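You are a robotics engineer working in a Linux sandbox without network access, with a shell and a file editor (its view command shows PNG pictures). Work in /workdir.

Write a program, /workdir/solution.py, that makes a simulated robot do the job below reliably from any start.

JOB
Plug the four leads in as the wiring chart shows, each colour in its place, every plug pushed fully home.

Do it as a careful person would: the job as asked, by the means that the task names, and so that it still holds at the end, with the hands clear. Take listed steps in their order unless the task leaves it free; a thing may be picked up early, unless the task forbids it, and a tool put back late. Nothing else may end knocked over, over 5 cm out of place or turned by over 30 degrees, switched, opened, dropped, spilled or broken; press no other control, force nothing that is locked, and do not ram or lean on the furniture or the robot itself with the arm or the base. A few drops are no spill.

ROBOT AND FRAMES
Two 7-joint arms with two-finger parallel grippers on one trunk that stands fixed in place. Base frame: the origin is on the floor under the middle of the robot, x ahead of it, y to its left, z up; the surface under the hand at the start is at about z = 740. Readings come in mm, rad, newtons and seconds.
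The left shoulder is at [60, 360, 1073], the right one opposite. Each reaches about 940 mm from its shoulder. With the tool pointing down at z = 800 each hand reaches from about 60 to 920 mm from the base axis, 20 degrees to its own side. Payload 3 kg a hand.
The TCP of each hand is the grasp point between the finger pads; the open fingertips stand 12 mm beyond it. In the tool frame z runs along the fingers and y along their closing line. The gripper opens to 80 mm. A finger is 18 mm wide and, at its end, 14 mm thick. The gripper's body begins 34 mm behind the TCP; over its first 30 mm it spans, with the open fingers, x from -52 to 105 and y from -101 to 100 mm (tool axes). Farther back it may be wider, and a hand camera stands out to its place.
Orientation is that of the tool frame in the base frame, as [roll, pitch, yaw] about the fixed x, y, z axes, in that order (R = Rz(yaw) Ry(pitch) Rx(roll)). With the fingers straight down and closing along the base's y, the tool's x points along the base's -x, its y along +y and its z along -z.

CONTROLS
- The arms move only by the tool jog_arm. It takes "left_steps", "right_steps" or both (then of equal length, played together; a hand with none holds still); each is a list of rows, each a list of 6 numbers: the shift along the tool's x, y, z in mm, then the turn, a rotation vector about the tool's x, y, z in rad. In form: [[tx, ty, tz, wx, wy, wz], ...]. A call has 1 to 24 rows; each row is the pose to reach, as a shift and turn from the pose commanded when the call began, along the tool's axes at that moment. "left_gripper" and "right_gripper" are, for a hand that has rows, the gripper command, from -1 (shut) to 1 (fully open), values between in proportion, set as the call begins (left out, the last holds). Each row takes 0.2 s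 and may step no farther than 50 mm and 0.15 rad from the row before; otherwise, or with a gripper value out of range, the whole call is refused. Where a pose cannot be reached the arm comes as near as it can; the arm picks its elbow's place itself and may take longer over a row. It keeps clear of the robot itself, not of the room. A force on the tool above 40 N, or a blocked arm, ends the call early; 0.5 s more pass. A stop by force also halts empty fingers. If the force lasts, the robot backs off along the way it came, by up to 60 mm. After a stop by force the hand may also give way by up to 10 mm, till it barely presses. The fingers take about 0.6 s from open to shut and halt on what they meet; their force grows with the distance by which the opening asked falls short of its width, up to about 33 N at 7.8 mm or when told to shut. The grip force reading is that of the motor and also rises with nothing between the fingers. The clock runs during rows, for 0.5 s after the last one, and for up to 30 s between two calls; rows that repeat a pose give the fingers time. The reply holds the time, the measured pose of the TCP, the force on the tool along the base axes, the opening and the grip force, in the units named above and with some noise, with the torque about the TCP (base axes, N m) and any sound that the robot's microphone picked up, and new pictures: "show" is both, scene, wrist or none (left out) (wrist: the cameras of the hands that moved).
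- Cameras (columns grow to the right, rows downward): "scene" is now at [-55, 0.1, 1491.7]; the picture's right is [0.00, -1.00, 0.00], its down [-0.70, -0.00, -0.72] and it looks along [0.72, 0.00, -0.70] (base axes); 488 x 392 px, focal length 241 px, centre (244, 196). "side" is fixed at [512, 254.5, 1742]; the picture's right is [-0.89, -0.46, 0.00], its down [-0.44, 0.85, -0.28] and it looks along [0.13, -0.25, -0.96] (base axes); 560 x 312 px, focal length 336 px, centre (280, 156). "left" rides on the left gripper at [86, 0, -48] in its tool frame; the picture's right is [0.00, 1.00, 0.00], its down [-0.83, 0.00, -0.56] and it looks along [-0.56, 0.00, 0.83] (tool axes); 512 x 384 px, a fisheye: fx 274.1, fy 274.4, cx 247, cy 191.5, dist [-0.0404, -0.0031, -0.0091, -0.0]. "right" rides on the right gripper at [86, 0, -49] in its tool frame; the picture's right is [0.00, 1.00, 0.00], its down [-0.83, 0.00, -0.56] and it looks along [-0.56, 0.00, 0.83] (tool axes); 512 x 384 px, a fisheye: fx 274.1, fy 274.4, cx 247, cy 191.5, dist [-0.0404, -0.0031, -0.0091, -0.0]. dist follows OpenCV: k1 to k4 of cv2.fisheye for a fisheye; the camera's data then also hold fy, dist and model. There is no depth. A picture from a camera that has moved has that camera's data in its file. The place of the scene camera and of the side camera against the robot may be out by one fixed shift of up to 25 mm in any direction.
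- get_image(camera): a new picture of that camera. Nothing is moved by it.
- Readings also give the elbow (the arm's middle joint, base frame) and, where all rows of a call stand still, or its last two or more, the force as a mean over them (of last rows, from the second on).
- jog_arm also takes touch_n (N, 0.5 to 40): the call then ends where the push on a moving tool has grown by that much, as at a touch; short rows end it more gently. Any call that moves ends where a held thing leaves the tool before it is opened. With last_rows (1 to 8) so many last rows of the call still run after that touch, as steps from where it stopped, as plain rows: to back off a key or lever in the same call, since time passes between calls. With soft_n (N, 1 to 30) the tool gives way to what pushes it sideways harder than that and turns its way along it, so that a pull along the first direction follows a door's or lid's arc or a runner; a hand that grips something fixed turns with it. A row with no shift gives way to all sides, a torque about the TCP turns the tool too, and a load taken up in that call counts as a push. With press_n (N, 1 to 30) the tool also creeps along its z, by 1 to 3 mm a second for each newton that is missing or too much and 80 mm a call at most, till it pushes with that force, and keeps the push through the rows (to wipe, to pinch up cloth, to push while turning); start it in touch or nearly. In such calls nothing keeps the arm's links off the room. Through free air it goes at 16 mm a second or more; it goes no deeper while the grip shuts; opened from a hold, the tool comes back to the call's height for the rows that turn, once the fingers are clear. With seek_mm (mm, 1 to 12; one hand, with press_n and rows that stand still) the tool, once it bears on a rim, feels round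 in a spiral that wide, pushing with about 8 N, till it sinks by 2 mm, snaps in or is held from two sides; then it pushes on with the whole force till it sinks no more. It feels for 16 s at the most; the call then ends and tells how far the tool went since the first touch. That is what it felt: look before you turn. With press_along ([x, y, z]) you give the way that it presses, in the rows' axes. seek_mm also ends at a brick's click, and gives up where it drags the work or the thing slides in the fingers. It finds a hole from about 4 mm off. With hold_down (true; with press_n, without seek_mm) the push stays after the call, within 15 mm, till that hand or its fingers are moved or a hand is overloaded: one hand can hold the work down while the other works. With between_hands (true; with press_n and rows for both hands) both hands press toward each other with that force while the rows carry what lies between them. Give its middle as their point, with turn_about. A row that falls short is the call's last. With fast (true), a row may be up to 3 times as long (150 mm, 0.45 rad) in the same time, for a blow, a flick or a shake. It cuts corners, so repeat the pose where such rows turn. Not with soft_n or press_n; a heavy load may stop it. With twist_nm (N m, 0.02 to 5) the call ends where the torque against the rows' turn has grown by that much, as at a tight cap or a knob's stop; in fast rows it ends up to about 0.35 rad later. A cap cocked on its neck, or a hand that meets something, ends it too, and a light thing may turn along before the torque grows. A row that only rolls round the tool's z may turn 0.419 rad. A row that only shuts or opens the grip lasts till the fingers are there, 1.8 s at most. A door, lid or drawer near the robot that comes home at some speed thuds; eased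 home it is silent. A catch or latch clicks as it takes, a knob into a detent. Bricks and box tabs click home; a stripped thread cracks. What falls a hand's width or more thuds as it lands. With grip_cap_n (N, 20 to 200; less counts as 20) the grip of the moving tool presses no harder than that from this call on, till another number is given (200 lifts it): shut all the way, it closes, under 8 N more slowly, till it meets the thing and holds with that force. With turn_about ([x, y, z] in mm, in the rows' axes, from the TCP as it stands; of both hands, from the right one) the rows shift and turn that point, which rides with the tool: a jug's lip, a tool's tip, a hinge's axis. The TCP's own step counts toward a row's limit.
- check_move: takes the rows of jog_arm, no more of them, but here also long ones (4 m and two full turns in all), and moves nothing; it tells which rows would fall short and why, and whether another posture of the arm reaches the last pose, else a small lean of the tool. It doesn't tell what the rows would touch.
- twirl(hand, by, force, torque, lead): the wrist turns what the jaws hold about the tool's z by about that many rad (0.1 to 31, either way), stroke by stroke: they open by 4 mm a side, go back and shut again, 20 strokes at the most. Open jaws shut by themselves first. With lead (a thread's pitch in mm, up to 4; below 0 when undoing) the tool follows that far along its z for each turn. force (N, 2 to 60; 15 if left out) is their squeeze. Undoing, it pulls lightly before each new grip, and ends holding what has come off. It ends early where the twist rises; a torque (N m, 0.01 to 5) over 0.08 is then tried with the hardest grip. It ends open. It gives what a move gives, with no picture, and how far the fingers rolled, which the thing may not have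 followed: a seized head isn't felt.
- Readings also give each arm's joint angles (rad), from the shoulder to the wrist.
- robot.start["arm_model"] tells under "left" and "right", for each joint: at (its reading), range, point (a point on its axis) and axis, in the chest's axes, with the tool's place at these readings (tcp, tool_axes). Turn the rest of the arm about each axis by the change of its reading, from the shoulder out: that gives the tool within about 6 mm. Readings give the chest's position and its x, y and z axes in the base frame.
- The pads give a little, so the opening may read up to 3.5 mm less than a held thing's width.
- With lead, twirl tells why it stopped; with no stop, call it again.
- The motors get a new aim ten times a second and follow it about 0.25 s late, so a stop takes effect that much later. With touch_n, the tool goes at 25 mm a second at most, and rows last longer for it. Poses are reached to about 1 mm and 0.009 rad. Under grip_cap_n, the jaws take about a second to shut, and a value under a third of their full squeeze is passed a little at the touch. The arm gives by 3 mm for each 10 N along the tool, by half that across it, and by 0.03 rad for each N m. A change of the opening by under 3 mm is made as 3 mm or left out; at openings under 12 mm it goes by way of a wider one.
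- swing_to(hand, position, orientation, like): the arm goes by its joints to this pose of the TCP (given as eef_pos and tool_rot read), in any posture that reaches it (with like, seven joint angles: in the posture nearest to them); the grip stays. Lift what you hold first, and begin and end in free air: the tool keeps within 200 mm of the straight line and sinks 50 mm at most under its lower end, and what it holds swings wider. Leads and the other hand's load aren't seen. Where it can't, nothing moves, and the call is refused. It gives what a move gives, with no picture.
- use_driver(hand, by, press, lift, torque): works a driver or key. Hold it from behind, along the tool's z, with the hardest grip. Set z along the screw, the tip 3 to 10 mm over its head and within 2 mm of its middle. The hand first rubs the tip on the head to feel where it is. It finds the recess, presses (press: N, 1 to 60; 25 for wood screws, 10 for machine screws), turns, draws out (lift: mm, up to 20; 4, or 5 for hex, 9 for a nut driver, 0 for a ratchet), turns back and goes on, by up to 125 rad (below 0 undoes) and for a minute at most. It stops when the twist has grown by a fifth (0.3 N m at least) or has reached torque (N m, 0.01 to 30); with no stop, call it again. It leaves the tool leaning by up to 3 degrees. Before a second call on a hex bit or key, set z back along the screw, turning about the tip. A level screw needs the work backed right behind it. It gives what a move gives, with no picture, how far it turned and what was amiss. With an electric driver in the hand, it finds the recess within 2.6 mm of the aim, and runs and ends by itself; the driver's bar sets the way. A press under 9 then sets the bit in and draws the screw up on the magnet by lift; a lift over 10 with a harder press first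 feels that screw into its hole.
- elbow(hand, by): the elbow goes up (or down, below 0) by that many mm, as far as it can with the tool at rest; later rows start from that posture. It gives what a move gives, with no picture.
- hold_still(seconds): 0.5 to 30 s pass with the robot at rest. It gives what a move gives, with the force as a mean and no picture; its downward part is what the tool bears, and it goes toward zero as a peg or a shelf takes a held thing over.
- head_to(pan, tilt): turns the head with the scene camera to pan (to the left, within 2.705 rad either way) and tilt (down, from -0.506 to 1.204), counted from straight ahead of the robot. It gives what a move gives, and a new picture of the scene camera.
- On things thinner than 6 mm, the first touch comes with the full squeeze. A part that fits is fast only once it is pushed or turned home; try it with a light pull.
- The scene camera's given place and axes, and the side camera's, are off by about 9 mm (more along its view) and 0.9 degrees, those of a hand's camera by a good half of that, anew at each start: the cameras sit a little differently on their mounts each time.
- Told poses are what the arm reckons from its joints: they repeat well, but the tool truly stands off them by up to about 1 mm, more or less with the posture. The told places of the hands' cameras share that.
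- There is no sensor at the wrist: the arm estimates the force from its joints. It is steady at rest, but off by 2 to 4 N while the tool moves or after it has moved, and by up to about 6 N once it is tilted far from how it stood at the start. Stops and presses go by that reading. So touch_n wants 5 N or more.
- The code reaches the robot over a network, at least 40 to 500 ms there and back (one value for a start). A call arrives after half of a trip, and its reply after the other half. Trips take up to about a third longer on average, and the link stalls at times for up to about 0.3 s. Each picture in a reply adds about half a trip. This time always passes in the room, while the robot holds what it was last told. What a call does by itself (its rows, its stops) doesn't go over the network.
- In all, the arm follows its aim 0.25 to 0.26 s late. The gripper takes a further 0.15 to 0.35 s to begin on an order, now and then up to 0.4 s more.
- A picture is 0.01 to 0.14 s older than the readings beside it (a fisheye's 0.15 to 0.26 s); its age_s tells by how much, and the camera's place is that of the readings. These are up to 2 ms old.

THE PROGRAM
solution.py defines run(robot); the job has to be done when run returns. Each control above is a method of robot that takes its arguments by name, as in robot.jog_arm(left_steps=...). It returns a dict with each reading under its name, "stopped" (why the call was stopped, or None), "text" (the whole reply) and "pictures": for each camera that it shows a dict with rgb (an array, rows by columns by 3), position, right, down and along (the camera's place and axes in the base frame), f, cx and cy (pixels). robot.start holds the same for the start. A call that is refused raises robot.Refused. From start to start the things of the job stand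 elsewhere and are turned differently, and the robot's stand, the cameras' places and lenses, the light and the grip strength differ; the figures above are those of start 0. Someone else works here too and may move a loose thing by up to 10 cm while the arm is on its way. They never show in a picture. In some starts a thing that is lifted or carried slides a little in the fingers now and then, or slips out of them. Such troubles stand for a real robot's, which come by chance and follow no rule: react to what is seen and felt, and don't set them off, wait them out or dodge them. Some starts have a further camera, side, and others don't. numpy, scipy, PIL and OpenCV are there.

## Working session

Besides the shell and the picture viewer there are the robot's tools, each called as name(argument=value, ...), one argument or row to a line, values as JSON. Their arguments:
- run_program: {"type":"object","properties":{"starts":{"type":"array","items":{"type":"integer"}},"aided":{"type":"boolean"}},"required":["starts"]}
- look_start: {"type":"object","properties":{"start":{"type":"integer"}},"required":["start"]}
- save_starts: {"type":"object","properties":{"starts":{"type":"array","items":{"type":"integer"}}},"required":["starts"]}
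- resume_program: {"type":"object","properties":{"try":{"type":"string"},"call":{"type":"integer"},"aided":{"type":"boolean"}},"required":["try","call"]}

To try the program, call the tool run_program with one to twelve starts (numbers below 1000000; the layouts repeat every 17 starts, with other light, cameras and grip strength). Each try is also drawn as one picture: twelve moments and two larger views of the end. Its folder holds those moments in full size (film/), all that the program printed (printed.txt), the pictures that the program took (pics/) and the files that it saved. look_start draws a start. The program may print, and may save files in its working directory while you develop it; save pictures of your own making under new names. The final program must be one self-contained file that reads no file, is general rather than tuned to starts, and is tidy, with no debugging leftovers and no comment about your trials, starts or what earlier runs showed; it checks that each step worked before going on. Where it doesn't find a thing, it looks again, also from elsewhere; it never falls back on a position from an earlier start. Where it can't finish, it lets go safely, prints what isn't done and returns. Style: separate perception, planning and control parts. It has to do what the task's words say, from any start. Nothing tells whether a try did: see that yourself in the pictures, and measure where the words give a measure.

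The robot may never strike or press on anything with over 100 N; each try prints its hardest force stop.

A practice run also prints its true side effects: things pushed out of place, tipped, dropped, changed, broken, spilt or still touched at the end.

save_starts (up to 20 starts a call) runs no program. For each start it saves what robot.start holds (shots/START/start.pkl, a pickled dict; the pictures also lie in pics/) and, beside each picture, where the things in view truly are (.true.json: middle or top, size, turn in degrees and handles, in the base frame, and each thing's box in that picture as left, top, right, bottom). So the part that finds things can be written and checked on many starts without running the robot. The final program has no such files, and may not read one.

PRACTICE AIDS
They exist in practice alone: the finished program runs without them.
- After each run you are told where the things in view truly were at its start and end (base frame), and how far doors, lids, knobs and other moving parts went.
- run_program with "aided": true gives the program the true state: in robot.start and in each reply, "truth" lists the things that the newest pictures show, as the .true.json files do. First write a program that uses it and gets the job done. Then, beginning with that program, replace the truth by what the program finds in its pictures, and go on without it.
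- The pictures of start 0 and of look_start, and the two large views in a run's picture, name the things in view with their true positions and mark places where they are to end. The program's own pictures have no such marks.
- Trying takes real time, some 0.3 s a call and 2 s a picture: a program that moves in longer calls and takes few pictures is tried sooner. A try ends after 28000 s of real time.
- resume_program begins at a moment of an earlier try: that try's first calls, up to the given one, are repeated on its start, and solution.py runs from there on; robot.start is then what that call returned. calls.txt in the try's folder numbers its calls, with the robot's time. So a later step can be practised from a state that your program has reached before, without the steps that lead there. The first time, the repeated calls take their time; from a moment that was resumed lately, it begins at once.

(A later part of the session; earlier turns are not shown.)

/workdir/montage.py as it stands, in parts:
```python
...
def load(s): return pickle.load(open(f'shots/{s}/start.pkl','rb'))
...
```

View /workdir/v/a.png

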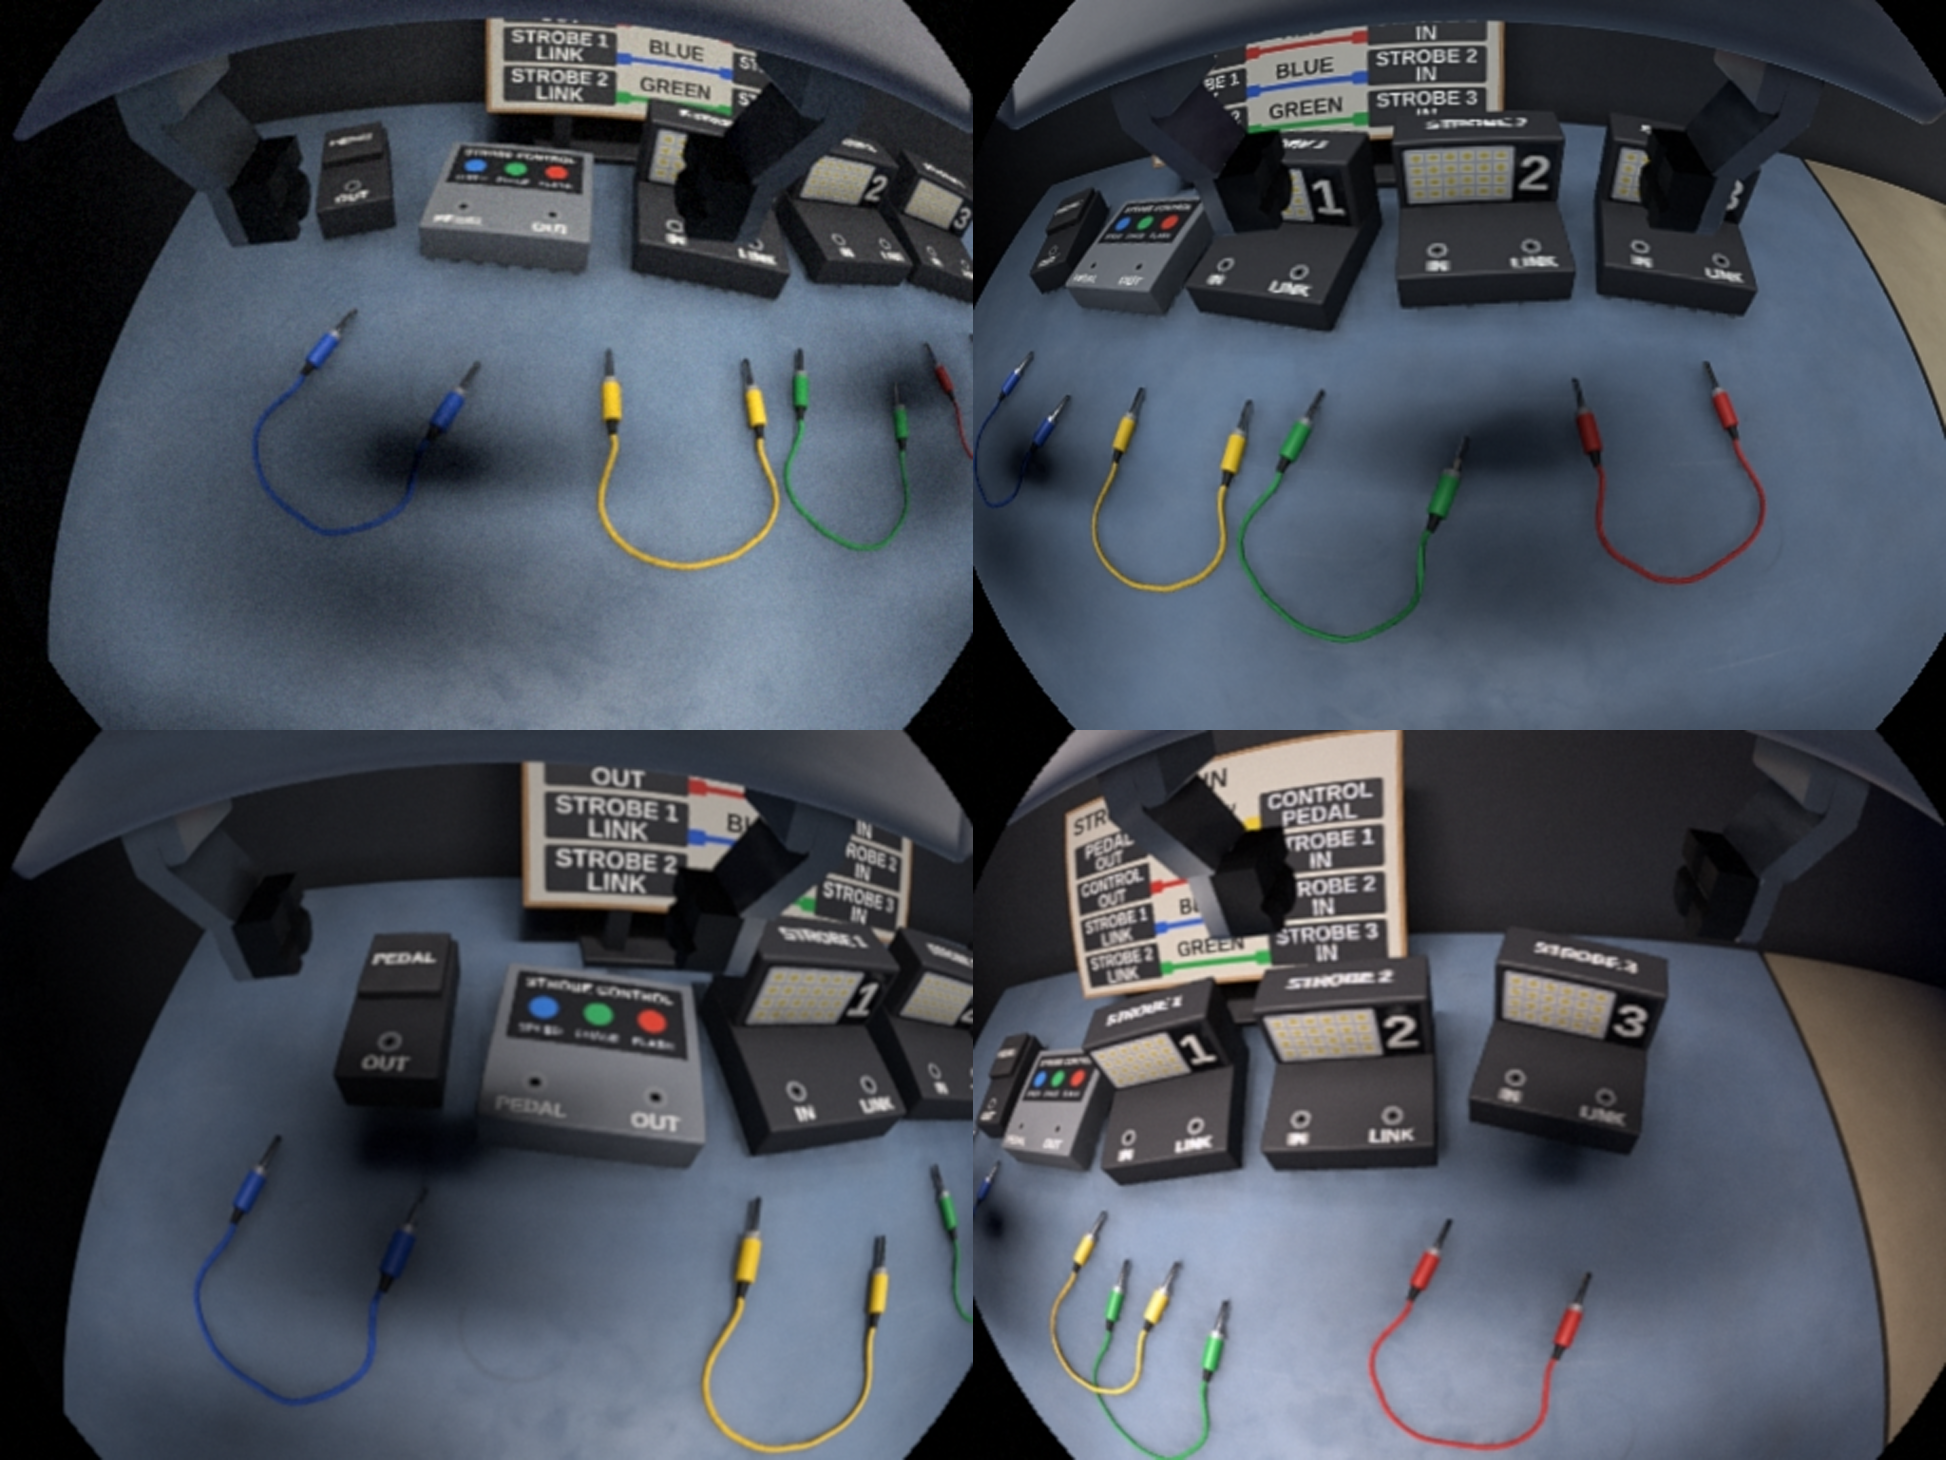

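```bash
cd /workdir; cat > lib0.py <<'E'
import numpy as np, cv2, pickle, os, time
from scipy.spatial.transform import Rotation as Rot
def rv(v): return Rot.from_rotvec(v).as_matrix()
def logR(R): return Rot.from_matrix(R).as_rotvec()
def rpy2R(r): return Rot.from_euler('xyz',r).as_matrix()
def R2rpy(R): return Rot.from_matrix(R).as_euler('xyz')
def unit(v): v=np.asarray(v,float); return v/np.linalg.norm(v)
def frame(z,xh):
    z=unit(z); x=unit(np.asarray(xh,float)-z*np.dot(z,xh)); return np.column_stack([x,np.cross(z,x),z])
class Kin:
    def __init__(s,start,hand):
        m=start['arm_model'][hand]
        C=np.array(start['chest axes']).T; c=np.array(start['chest position'])
        s.at=np.array(m['at']); s.rng=np.array(m['range'])
        s.pt=np.array(m['point'])@C.T+c; s.ax=np.array(m['axis'])@C.T; s.ax/=np.linalg.norm(s.ax,axis=1)[:,None]
        s.tcp=C@np.array(m['tcp'])+c; s.R=C@np.array(m['tool_axes']).T
        u,_,vt=np.linalg.svd(s.R); s.R=u@vt
    def fk(s,q):
        R=np.eye(3); t=np.zeros(3); P=[];A=[]
        for i in range(7):
            p=R@s.pt[i]+t; a=R@s.ax[i]; P.append(p);A.append(a)
            Q=cv2.Rodrigues(a*(q[i]-s.at[i]))[0]
            R=Q@R; t=Q@(t-p)+p
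        return R@s.tcp+t,R@s.R,np.array(P),np.array(A)
    def ik(s,p,R,q0,it=100,pref=None):
        q=np.array(q0,float)
        for _ in range(it):
            x,Q,P,A=s.fk(q)
            e=np.r_[(p-x)/300,cv2.Rodrigues(R@Q.T)[0].ravel()]
            if np.linalg.norm(e)<1e-4: break
            J=np.vstack([np.cross(A,x-P).T/300,A.T])
            dq=J.T@np.linalg.solve(J@J.T+1e-3*np.eye(6),e)
            dq*=min(1,0.4/np.abs(dq).max())
            q=np.clip(q+dq,s.rng[:,0]+.02,s.rng[:,1]-.02)
        return q,np.linalg.norm(e)
class Rig:
    def __init__(s,robot):
        s.r=robot; s.last=robot.start; s.n=0; s.log=[]
    def pose(s,h): return np.array(s.last[h+'_eef_pos']),rpy2R(s.last[h+'_tool_rot'])
    def q(s,h): return np.array(s.last[h+'_joint angles'])
    def call(s,name,**k):
        r=getattr(s.r,name)(**k)
        if 'left_eef_pos' in r: s.last=r
        return r
    def move(s,h,p,R,step=40,astep=.13,grip=None,**k):
        p=np.array(p,float)
        while True:
            p0,R0=s.pose(h)
            d=R0.T@(p-p0); w=logR(R0.T@R)
            n=max(1,int(np.ceil(max(np.linalg.norm(d)/step,np.linalg.norm(w)/astep))))
            rows=[[float(v) for v in np.r_[d,w]*(i/n)] for i in range(1,min(n,24)+1)]
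            a={h+'_steps':rows}
            if grip is not None: a[h+'_gripper']=grip
            r=s.call('jog_arm',**a,**k)
            if n<=24 or r['stopped']: return r
    def swing(s,h,p,R,like=None):
        k=dict(hand=h,position=[float(v) for v in p],orientation=[float(v) for v in R2rpy(R)])
        if like is not None: k['like']=[float(v) for v in like]
        return s.call('swing_to',**k)
    def snap(s,cam,tag):
        r=s.r.get_image(camera=cam)
        pic=r['pictures'][cam]
        d={k:v for k,v in r.items() if k!='pictures'}; d['pic']=pic; d['state']={k:v for k,v in s.last.items() if k not in('pictures',)}
        pickle.dump(d,open(f'{tag}.pkl','wb'))
        return pic
E
python3 - <<'E'
from lib0 import *
st=pickle.load(open('shots/0/start.pkl','rb'))
k=Kin(st,'left')
np.set_printoptions(precision=2,suppress=True,linewidth=150)
t=np.radians(20)
for P in [(710,360,805),(830,460,805),(710,0,805),(820,0,805),(820,-100,805)]:
  for yaw in [-45,-20,0,20]:
    Z=rv([0,0,np.radians(yaw)])
    R=Z@frame([np.cos(t),0,-np.sin(t)],[0,0,1])
    q0=np.array([0.2,.4,0,1.8,0,0,-2.8])
    q,e=k.ik(np.array(P),R,q0)
    print(P,yaw,q,round(e,4),k.fk(q)[2][4])
E
cat > solution.py <<'E'
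import sys,os
sys.path.insert(0,'/workdir')
def run(robot):
    print(os.getcwd(), os.listdir('.'))
    from lib0 import Rig,frame,rv,np
    g=Rig(robot)
    print([a for a in dir(robot) if not a.startswith('_')])
    D=frame([0,0,-1],[-1,0,0])
    r=g.move('left',[500,130,950],D); print(r['text'])
    # right camera looks sideways at the left hand
    r=g.move('right',[500,-200,1000],D)
    R=frame([0,1,-0.0],[0,0,1])
    print(g.swing('right',[500,-130,930],R)['text'])
    g.snap('right','a0')
    for i,a in enumerate([90,45,-45,-90]):
        g.move('left',[500,130,950],rv([0,0,np.radians(a)])@D,grip=-0.5 if i%2 else 1)
        g.snap('right',f'a{i+1}')
        g.snap('left',f'b{i+1}')
    r=robot.get_image(camera='scene'); print(r.keys(), r['text'])
E
```

```text
(710, 360, 805) -45 [-0.94  1.4   0.73  1.55 -1.98 -0.56 -2.66] 0.0001 [582.33 545.14 802.46]
(710, 360, 805) -20 [-0.78  1.17  0.63  2.1  -0.55 -0.56 -3.63] 0.4103 [475.98 393.36 808.46]
(710, 360, 805) 0 [ 0.33  0.97 -0.35  2.23  0.02 -0.56 -2.84] 0.846 [440.06 385.4  816.79]
(710, 360, 805) 20 [ 1.17  1.65 -1.13  2.16  0.15 -0.56 -1.64] 0.145 [493.84 375.15 870.52]
(830, 460, 805) -45 [-1.21  1.71  1.5   1.53 -1.07  0.44 -3.63] 0.6306 [635.19 577.32 984.  ]
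(830, 460, 805) -20 [-0.88  1.52  0.81  1.38 -1.25 -0.38 -3.2 ] 0.0 [617.31 532.21 793.2 ]
(830, 460, 805) 0 [-0.58  1.29  0.56  1.59 -0.2  -0.56 -3.63] 0.2502 [604.72 417.11 803.79]
(830, 460, 805) 20 [ 0.57  1.48 -0.92  1.61  0.24 -0.56 -2.21] 0.0836 [605.74 453.6  826.53]
(710, 0, 805) -45 [-0.13  1.29  0.66  1.73 -0.46 -0.56 -3.63] 0.1962 [521.18 127.1  804.01]
(710, 0, 805) -20 [ 1.29  1.5  -1.    1.78  0.13 -0.56 -2.05] 0.2647 [536.92 147.33 839.05]
(710, 0, 805) 0 [ 1.42  1.53 -0.93  1.67  0.91 -0.36 -2.58] 0.0 [490.08  47.09 805.96]
(710, 0, 805) 20 [ 1.6   1.71 -1.23  1.68  0.36  0.21 -1.67] 0.0003 [494.41  14.61 867.36]
(820, 0, 805) -45 [-0.13  1.62  0.85  1.06 -1.07 -0.3  -3.26] 0.0 [653.91 151.25 793.66]
(820, 0, 805) -20 [ 0.69  1.4  -0.4   1.17  0.19 -0.56 -2.84] 0.0181 [619.29 101.2  796.93]
(820, 0, 805) 0 [ 1.16  1.71 -1.17  1.25  0.59 -0.14 -2.17] 0.0585 [610.61  67.58 840.36]
(820, 0, 805) 20 [ 1.2   1.71 -1.26  1.17  0.11  0.33 -1.55] 0.0003 [607.77  16.32 877.62]
(820, -100, 805) -45 [ 0.16  1.71  1.08  0.72 -0.79 -0.16 -3.63] 0.2397 [650.01  23.18 854.37]
(820, -100, 805) -20 [ 0.88  1.71 -0.98  0.73  0.46 -0.22 -2.45] 0.0842 [638.84  22.24 829.25]
(820, -100, 805) 0 [ 1.05  1.71 -1.23  0.87 -0.09  0.16 -1.54] 0.013 [626.89 -12.79 881.08]
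(820, -100, 805) 20 [ 0.86  1.71 -1.24  0.33 -0.04  0.83 -1.47] 0.0594 [606.68 -84.02 934.01]
```

run_program(
  starts=[0],
  aided=true,
)

```text
start 0: the program ran to its end; ended at 17 s after 17 calls; force stops 0; side effects: none; picture: runs/002_start0/film.png
truly, at the start (base frame, mm): yellow lead middle [558.0, 45.0, 743.0]; yellow plug middle [658.0, 97.0, 747.0], turned -94.0 degrees; yellow plug middle [649.0, -23.0, 747.0], turned -94.0 degrees; red lead middle [585.0, -362.0, 743.0]; red plug middle [672.0, -290.0, 747.0], turned -82.0 degrees; red plug middle [688.0, -409.0, 747.0], turned -82.0 degrees; blue lead middle [593.0, 311.0, 743.0]; blue plug middle [706.0, 320.0, 747.0], turned -117.0 degrees; blue plug middle [651.0, 214.0, 747.0], turned -117.0 degrees; green lead middle [552.0, -101.0, 743.0]; green plug middle [662.0, -76.0, 747.0], turned -109.0 degrees; green plug middle [623.0, -189.0, 747.0], turned -109.0 degrees; second strobe middle [859.0, -212.0, 799.0], turned -86.0 degrees; first strobe middle [841.0, -26.0, 799.0], turned -101.0 degrees; strobe controller middle [864.0, 167.0, 762.0], turned -98.0 degrees; third strobe middle [861.0, -399.0, 799.0], turned -98.0 degrees
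truly, at the end (base frame, mm): yellow lead middle [558.0, 45.0, 743.0]; yellow plug middle [658.0, 97.0, 747.0], turned -94.0 degrees; yellow plug middle [649.0, -23.0, 747.0], turned -94.0 degrees; red lead middle [585.0, -362.0, 743.0]; red plug middle [672.0, -290.0, 747.0], turned -82.0 degrees; red plug middle [688.0, -409.0, 747.0], turned -82.0 degrees; blue lead middle [593.0, 311.0, 743.0]; blue plug middle [706.0, 320.0, 747.0], turned -117.0 degrees; blue plug middle [651.0, 214.0, 747.0], turned -117.0 degrees; green lead middle [552.0, -101.0, 743.0]; green plug middle [662.0, -76.0, 747.0], turned -109.0 degrees; green plug middle [623.0, -189.0, 747.0], turned -109.0 degrees; first strobe middle [841.0, -26.0, 799.0], turned -101.0 degrees; strobe controller middle [864.0, 167.0, 762.0], turned -98.0 degrees; second strobe middle [859.0, -212.0, 799.0], turned -86.0 degrees
/workdir/runs/002_start0 ['.link', 'solution.py', 'printed.txt', 'pics']
['Refused', 'start']
time: 1.4
left_eef_pos: [499.8, 130.0, 950.2]
left_tool_rot: [3.138, 0.002, 3.14]
left_contact_force: [1.2, 2.0, -2.1]
left_ft_torque: [-0.23, 0.18, -0.03]
left_width: 80.0
left_gripper_force: 0.0
left_joint angles: [0.318, 0.023, 0.164, 2.384, -0.01, 0.735, 0.489]
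left_elbow: [139.9, 319.1, 1387.2]
right_eef_pos: [578.5, -205.4, 1027.4]
right_tool_rot: [3.141, 0.0, -3.142]
right_contact_force: [0.0, 0.1, 0.0]
right_ft_torque: [0.0, -0.01, 0.0]
right_width: 80.0
right_gripper_force: 0.1
right_joint angles: [0.209, 0.026, 0.08, 2.154, -0.003, 0.962, 0.293]
right_elbow: [146.9, -335.0, 1387.2]
left joints allow a turn about the tool's z of: [4.014, -1.571]
chest position: [0.0, 0.1, 1073.0]
chest axes: [[1.0, 0.0, 0.0], [0.0, 1.0, -0.0001], [0.0, 0.0001, 1.0]]
head pan, tilt: [0.002, 0.773]
solution.py:13: UserWarning: Gimbal lock detected. Setting third angle to zero since it is not possible to uniquely determine all angles.
  print(g.swing('right',[500,-130,930],R)['text'])
time: 5.3
left_eef_pos: [500.0, 130.1, 950.6]
left_tool_rot: [3.14, 0.002, 3.138]
left_contact_force: [0.5, 0.2, -3.1]
left_ft_torque: [-0.11, 0.2, 0.01]
left_width: 80.0
left_gripper_force: 0.0
left_joint angles: [0.318, 0.023, 0.164, 2.384, -0.009, 0.735, 0.485]
left_elbow: [140.1, 320.0, 1387.0]
right_eef_pos: [500.4, -129.7, 929.9]
right_tool_rot: [-0.737, -1.571, -0.838]
right_contact_force: [-3.2, -2.1, -0.9]
right_ft_torque: [-0.07, -0.03, -0.17]
right_width: 80.0
right_gripper_force: 0.1
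right_joint angles: [-0.51, 0.433, 0.574, 2.4, 1.508, 1.347, 0.375]
right_elbow: [251.9, -416.0, 1331.2]
chest position: [0.0, 0.0, 1073.0]
chest axes: [[1.0, 0.0, 0.0], [0.0, 1.0, 0.0], [0.0, 0.0, 1.0]]
head pan, tilt: [0.002, 0.773]
dict_keys(['stopped', 'text', 'taken', 'truth', 'pictures']) taken
```

```bash
cd /workdir; ls runs/002_start0 runs/002_start0/pics; cat runs/002_start0/calls.txt | cut -c1-200; cat > mont.py <<'E'
import sys,pickle,cv2,numpy as np
def mont(ims,out,cols=2,scale=1.5,labels=None):
    o=[]
    for i,im in enumerate(ims):
        im=cv2.resize(np.ascontiguousarray(im),None,fx=scale,fy=scale,interpolation=cv2.INTER_CUBIC)
        if labels: cv2.putText(im,str(labels[i]),(4,16),0,.55,(255,255,0),1,cv2.LINE_AA)
        o.append(im)
    h=max(i.shape[0] for i in o); w=max(i.shape[1] for i in o)
    o=[np.pad(i,((0,h-i.shape[0]),(0,w-i.shape[1]),(0,0))) for i in o]
    while len(o)%cols: o.append(o[0]*0)
    cv2.imwrite(out,np.vstack([np.hstack(o[i:i+cols]) for i in range(0,len(o),cols)])[...,::-1])
if __name__=='__main__':
    d=sys.argv[1]; cols=int(sys.argv[2]); sc=float(sys.argv[3]); names=sys.argv[4:]
    ims=[pickle.load(open(f'{d}/{n}.pkl','rb'))['pic']['rgb'][::-1,::-1] for n in names]
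    mont(ims,'/workdir/v/a.png',cols,sc,names)
E
python3 mont.py runs/002_start0 3 1.25 a0 a1 a2 a3 b1 b2
```

```text
runs/002_start0:
a0.pkl
a1.pkl
a2.pkl
a3.pkl
a4.pkl
b1.pkl
b2.pkl
b3.pkl
b4.pkl
calls.txt
film
film.png
pics
printed.txt
solution.py

runs/002_start0/pics:
000_left.json
000_left.png
000_right.json
000_right.png
000_scene.json
000_scene.png
000_side.json
000_side.png
005_right.json
005_right.png
007_right.json
007_right.png
008_left.json
008_left.png
011_right.json
011_right.png
012_left.json
012_left.png
014_right.json
014_right.png
015_left.json
015_left.png
018_right.json
018_right.png
019_left.json
019_left.png
020_scene.json
020_scene.png
1 1.4 s jog_arm
2 2.5 s jog_arm
3 5.3 s swing_to
4 5.3 s get_image
5 8.5 s jog_arm
6 8.6 s get_image
7 8.7 s get_image
8 10.8 s jog_arm
9 10.9 s get_image
10 11.0 s get_image
11 14.2 s jog_arm
12 14.2 s get_image
13 14.3 s get_image
14 16.3 s jog_arm
15 16.4 s get_image
16 16.5 s get_image
17 16.6 s get_image
```

View /workdir/v/a.png

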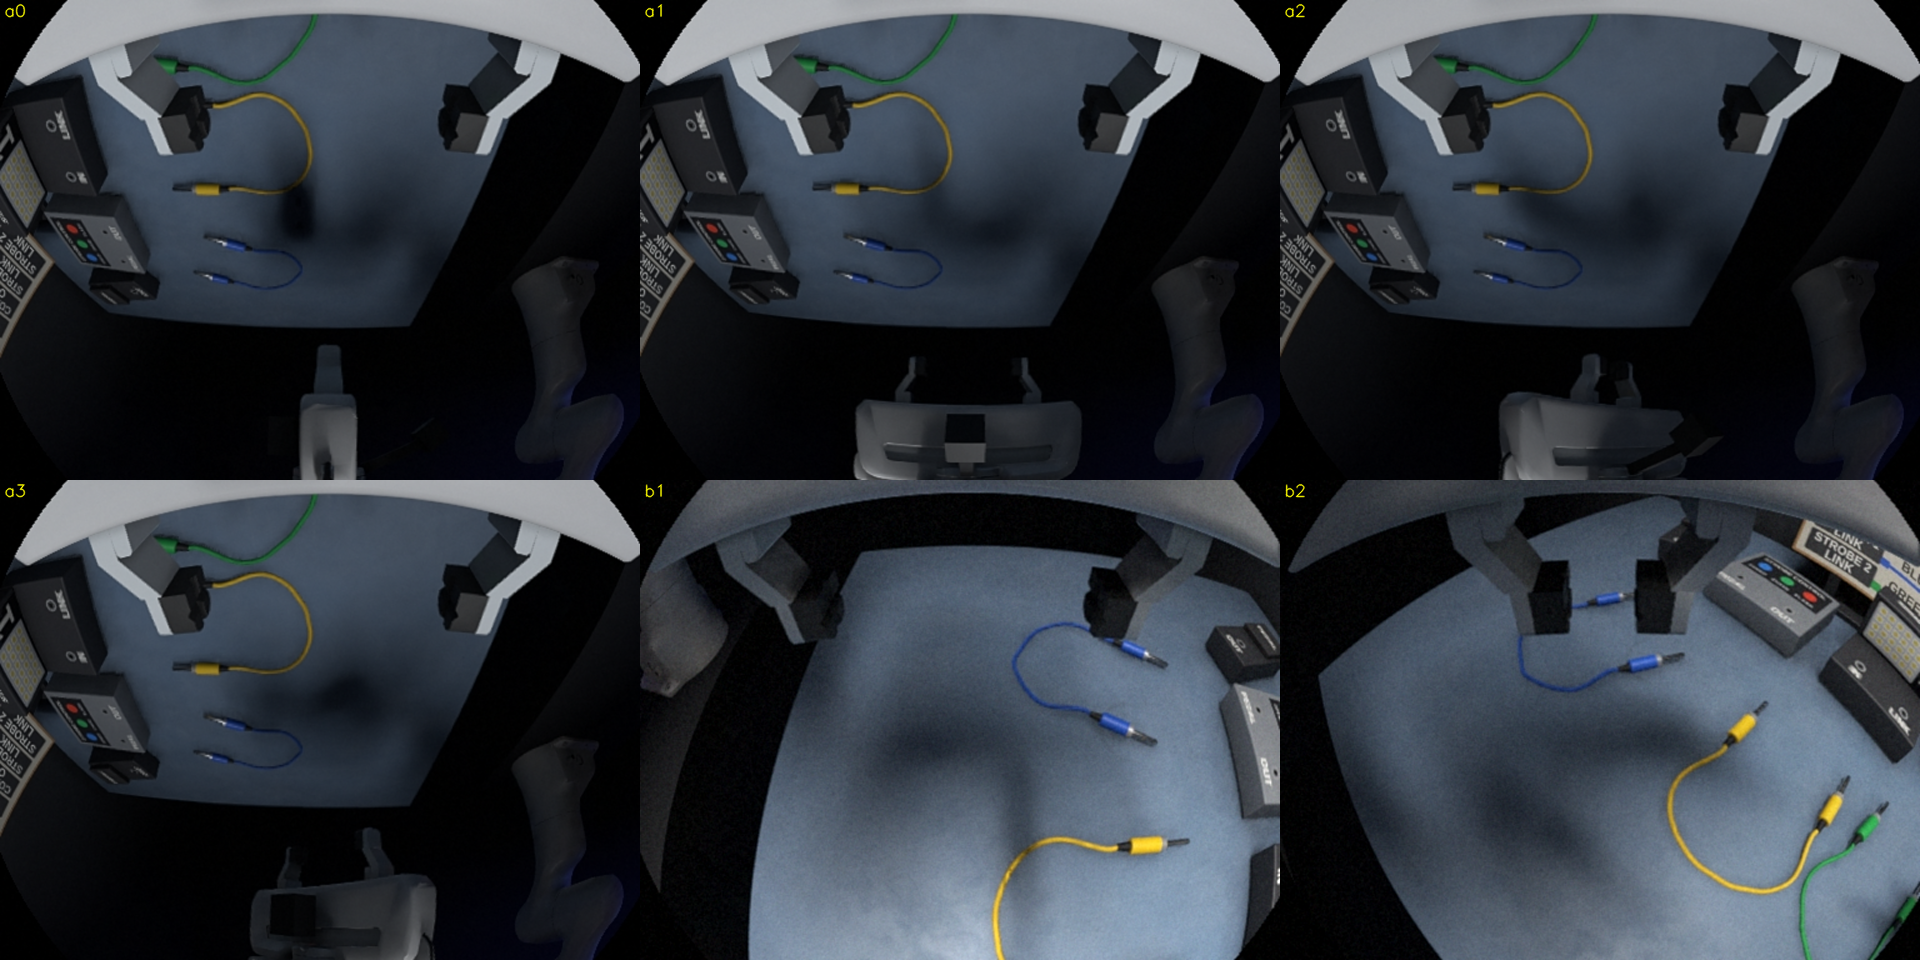

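```bash
cd /workdir; cat > solution.py <<'E'
import sys,os
sys.path.insert(0,'/workdir')
def run(robot):
    from lib0 import Rig,frame,rv,np
    g=Rig(robot)
    D=frame([0,0,-1],[-1,0,0])
    r=g.move('left',[500,130,950],D)
    r=g.move('right',[500,-200,1000],D)
    R=frame([0,np.cos(.4),np.sin(.4)],[0,0,1])
    print(g.swing('right',[500,-60,880],R)['text'])
    g.snap('right','a0')
    g.move('left',[500,130,1000],D)
    g.snap('right','a1')
    g.move('left',[500,60,970],D,grip=0)
    g.snap('right','a2')
    g.move('left',[500,60,970],rv([0,0,.8])@D,grip=1)
    g.snap('right','a3')
    g.move('left',[500,60,970],rv([0,0,1.57])@D,grip=-1)
    g.snap('right','a4')
    g.snap('left','a5')
    g.move('left',[500,200,1000],D,grip=1)
    g.swing('right',[500,-200,1000],D)
    g.move('left',[655,97,800],D); g.snap('left','b0')
    g.move('left',[650,97,756],D); g.snap('left','b1')
    g.move('left',[700,130,900],D)
    g.move('left',[835,165,830],D); g.snap('left','b2')
    g.move('left',[790,165,830],D)
    g.move('left',[790,0,830],D); g.snap('left','b3')
    g.move('left',[700,130,950],D)
E
```

```text
(no output)
```

run_program(
  starts=[0],
)

```text
start 0: the program ran to its end; ended at 32 s after 26 calls; force stops 0; side effects: none; picture: runs/003_start0/film.png
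truly, at the start (base frame, mm): yellow lead middle [558.0, 45.0, 743.0]; yellow plug middle [658.0, 97.0, 747.0], turned -94.0 degrees; yellow plug middle [649.0, -23.0, 747.0], turned -94.0 degrees; red lead middle [585.0, -362.0, 743.0]; red plug middle [672.0, -290.0, 747.0], turned -82.0 degrees; red plug middle [688.0, -409.0, 747.0], turned -82.0 degrees; blue lead middle [593.0, 311.0, 743.0]; blue plug middle [706.0, 320.0, 747.0], turned -117.0 degrees; blue plug middle [651.0, 214.0, 747.0], turned -117.0 degrees; green lead middle [552.0, -101.0, 743.0]; green plug middle [662.0, -76.0, 747.0], turned -109.0 degrees; green plug middle [623.0, -189.0, 747.0], turned -109.0 degrees; second strobe middle [859.0, -212.0, 799.0], turned -86.0 degrees; first strobe middle [841.0, -26.0, 799.0], turned -101.0 degrees; strobe controller middle [864.0, 167.0, 762.0], turned -98.0 degrees; third strobe middle [861.0, -399.0, 799.0], turned -98.0 degrees
truly, at the end (base frame, mm): yellow lead middle [558.0, 45.0, 743.0]; yellow plug middle [658.0, 97.0, 747.0], turned -94.0 degrees; yellow plug middle [649.0, -23.0, 747.0], turned -94.0 degrees; red lead middle [585.0, -362.0, 743.0]; red plug middle [672.0, -290.0, 747.0], turned -82.0 degrees; red plug middle [688.0, -409.0, 747.0], turned -82.0 degrees; blue lead middle [593.0, 311.0, 743.0]; blue plug middle [706.0, 320.0, 747.0], turned -117.0 degrees; blue plug middle [651.0, 214.0, 747.0], turned -117.0 degrees; green lead middle [552.0, -101.0, 743.0]; green plug middle [662.0, -76.0, 747.0], turned -109.0 degrees; green plug middle [623.0, -189.0, 747.0], turned -109.0 degrees; strobe controller middle [864.0, 167.0, 762.0], turned -98.0 degrees; first strobe middle [841.0, -26.0, 799.0], turned -101.0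 degrees; foot switch middle [911.0, 333.0, 768.0], turned -79.0 degrees; wiring chart middle [1034.0, -21.0, 882.0], turned -90.0 degrees
time: 5.4
left_eef_pos: [500.0, 130.1, 950.6]
left_tool_rot: [3.14, 0.002, 3.138]
left_contact_force: [1.2, 1.4, -2.1]
left_ft_torque: [-0.21, 0.17, 0.03]
left_width: 80.0
left_gripper_force: 0.0
left_joint angles: [0.318, 0.023, 0.164, 2.384, -0.009, 0.735, 0.485]
left_elbow: [140.1, 320.0, 1387.0]
right_eef_pos: [500.1, -59.5, 880.0]
right_tool_rot: [0.002, -1.173, -1.573]
right_contact_force: [-3.9, -2.4, -0.8]
right_ft_torque: [-0.18, 0.14, -0.26]
right_width: 80.0
right_gripper_force: 0.1
right_joint angles: [-0.244, 0.836, 0.408, 2.18, 1.621, 1.662, 0.157]
right_elbow: [344.9, -397.0, 1229.2]
chest position: [0.1, 0.0, 1073.0]
chest axes: [[1.0, 0.0, -0.0001], [0.0, 1.0, 0.0], [0.0001, 0.0, 1.0]]
head pan, tilt: [0.002, 0.773]
```

```bash
cd /workdir; python3 - <<'E'
import pickle,numpy as np
from mont import mont
d='runs/003_start0'
names='a0 a1 a2 a3 a4 a5'.split()
ims=[(255*(pickle.load(open(f'{d}/{n}.pkl','rb'))['pic']['rgb']/255)**.55).astype('uint8') for n in names]
mont(ims,'v/b.png',3,1.25,names)
E
python3 mont.py runs/003_start0 2 1.8 b0 b1 b2 b3
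```

```text
(no output)
```

View /workdir/v/b.png

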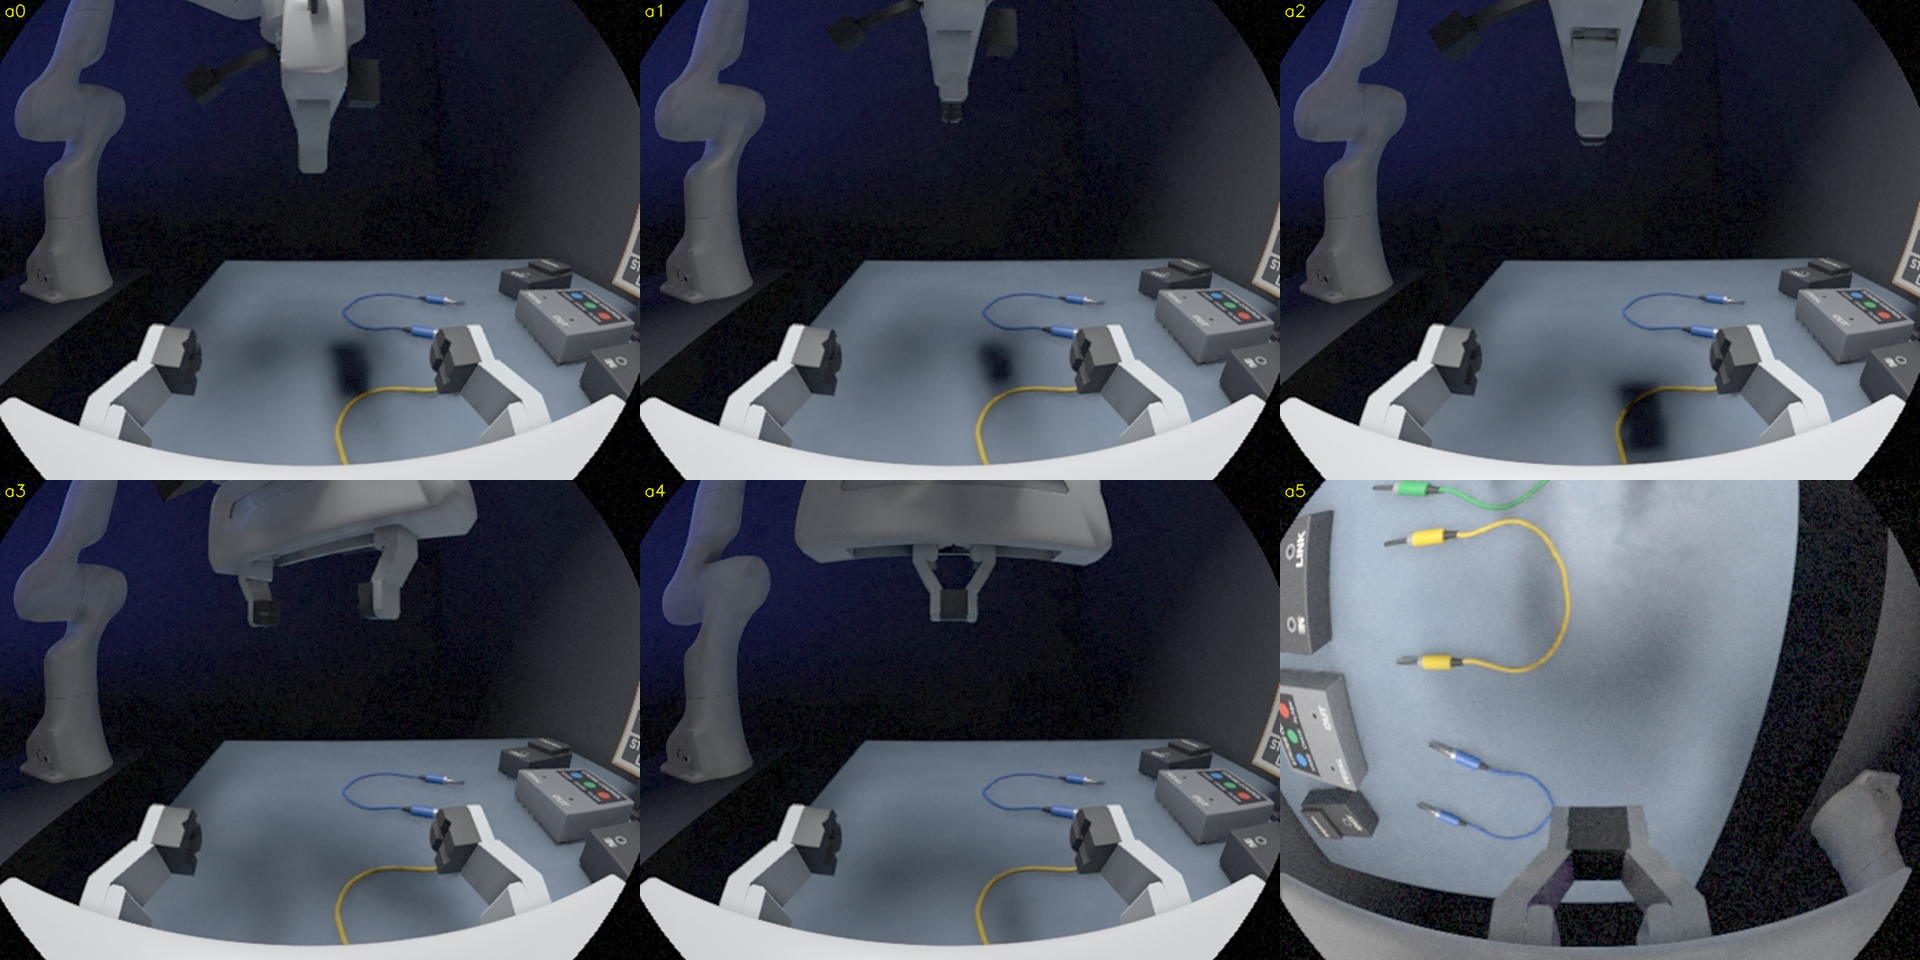

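View /workdir/v/a.png

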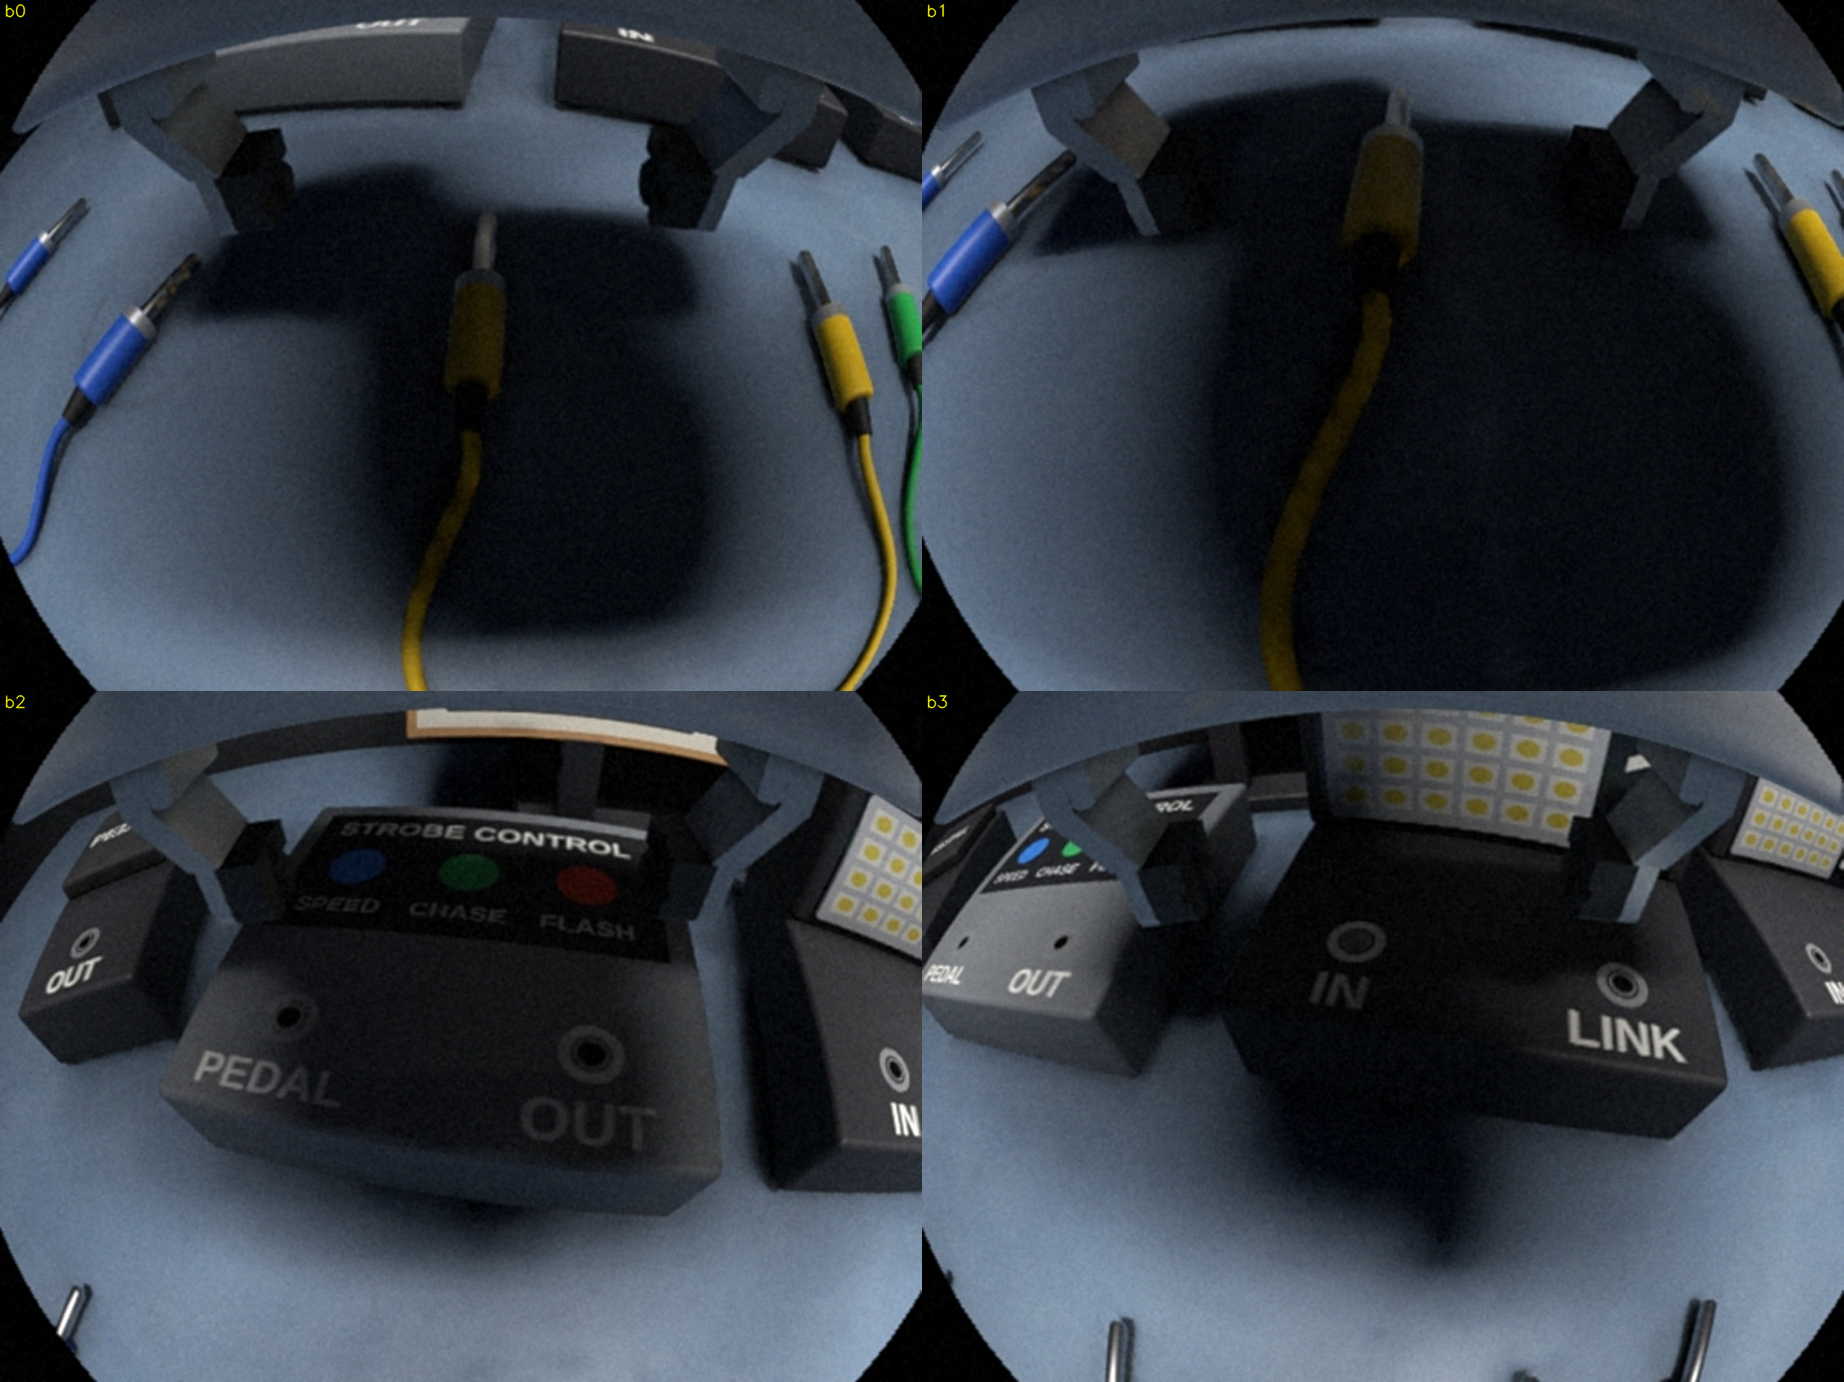

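```bash
cd /workdir; cat >> lib0.py <<'E'
class Cam:
    def __init__(s,pic):
        s.rgb=pic['rgb']; s.p=np.array(pic['position'],float)
        R=np.column_stack([pic['right'],pic['down'],pic['along']]); u,_,vt=np.linalg.svd(R); s.R=u@vt
        s.f=np.array([pic['f'],pic.get('fy',pic['f'])]); s.c=np.array([pic['cx'],pic['cy']]); s.k=pic.get('dist') if pic.get('model')=='fisheye' else None
    def proj(s,P):
        X=(np.asarray(P,float)-s.p)@s.R
        if s.k is None: return X[...,:2]/X[...,2:]*s.f+s.c
        r=np.hypot(X[...,0],X[...,1])+1e-9; th=np.arctan2(r,X[...,2]); t2=th*th; k=s.k
        td=th*(1+t2*(k[0]+t2*(k[1]+t2*(k[2]+t2*k[3]))))
        return X[...,:2]*(td/r)[...,None]*s.f+s.c
    def ray(s,uv):
        m=(np.asarray(uv,float)-s.c)/s.f
        if s.k is None: d=np.concatenate([m,np.ones_like(m[...,:1])],-1)
        else:
            td=np.hypot(m[...,0],m[...,1])+1e-9; th=td.copy(); k=s.k
            for _ in range(12):
                t2=th*th; th=td/(1+t2*(k[0]+t2*(k[1]+t2*(k[2]+t2*k[3]))))
            d=np.concatenate([m*(np.sin(th)/td)[...,None],np.cos(th)[...,None]],-1)
        d=d@s.R.T
        return d/np.linalg.norm(d,axis=-1,keepdims=True)
    def plane(s,o,u,v,nu,nv,res):
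        a=np.arange(nu[0],nu[1],res); b=np.arange(nv[0],nv[1],res)
        P=np.asarray(o)+a[None,:,None]*np.asarray(u)+b[:,None,None]*np.asarray(v)
        uv=s.proj(P).astype('f4')
        return cv2.remap(s.rgb,uv[...,0],uv[...,1],cv2.INTER_CUBIC)
def grid(im,nu,nv,res,step=10):
    im=im.copy()
    for a in range(int(np.ceil(nu[0]/step))*step,int(nu[1]),step):
        x=int((a-nu[0])/res); im[::4,x]=(0,255,255) if a else (255,0,0)
        if a%(2*step)==0: cv2.putText(im,str(a),(x+1,10),0,.35,(255,255,0))
    for b in range(int(np.ceil(nv[0]/step))*step,int(nv[1]),step):
        y=int((b-nv[0])/res); im[y,::4]=(0,255,255) if b else (255,0,0)
        if b%(2*step)==0: cv2.putText(im,str(b),(1,y),0,.35,(255,255,0))
    return im
def gam(im,g=.55): return (255*(im/255)**g).astype('uint8')
def ld(p): return pickle.load(open(p,'rb'))
E
python3 - <<'E'
from lib0 import *
from mont import mont
d='runs/003_start0'
ims=[]
for n,ax,off in [('a0',0,0),('a2',0,0),('a4',1,0)]:
    s=ld(f'{d}/{n}.pkl'); c=Cam(s['pic']); p=np.array(s['state']['left_eef_pos']); R=rpy2R(s['state']['left_tool_rot'])
    nu=(-120,120); nv=(-130,30)
    ims.append(grid(gam(c.plane(p,R[:,ax],R[:,2],nu,nv,.27),.45),nu,nv,.27))
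s=ld(f'{d}/a0.pkl'); im=s['pic']['rgb']
a=cv2.resize(np.hstack([im[250:330,115:175],im[250:330,335:395]]),None,fx=7.3,fy=7.3,interpolation=cv2.INTER_CUBIC)
ims.append(gam(a,.5))
mont(ims,'v/a.png',2,1)
E
```

```text
(no output)
```

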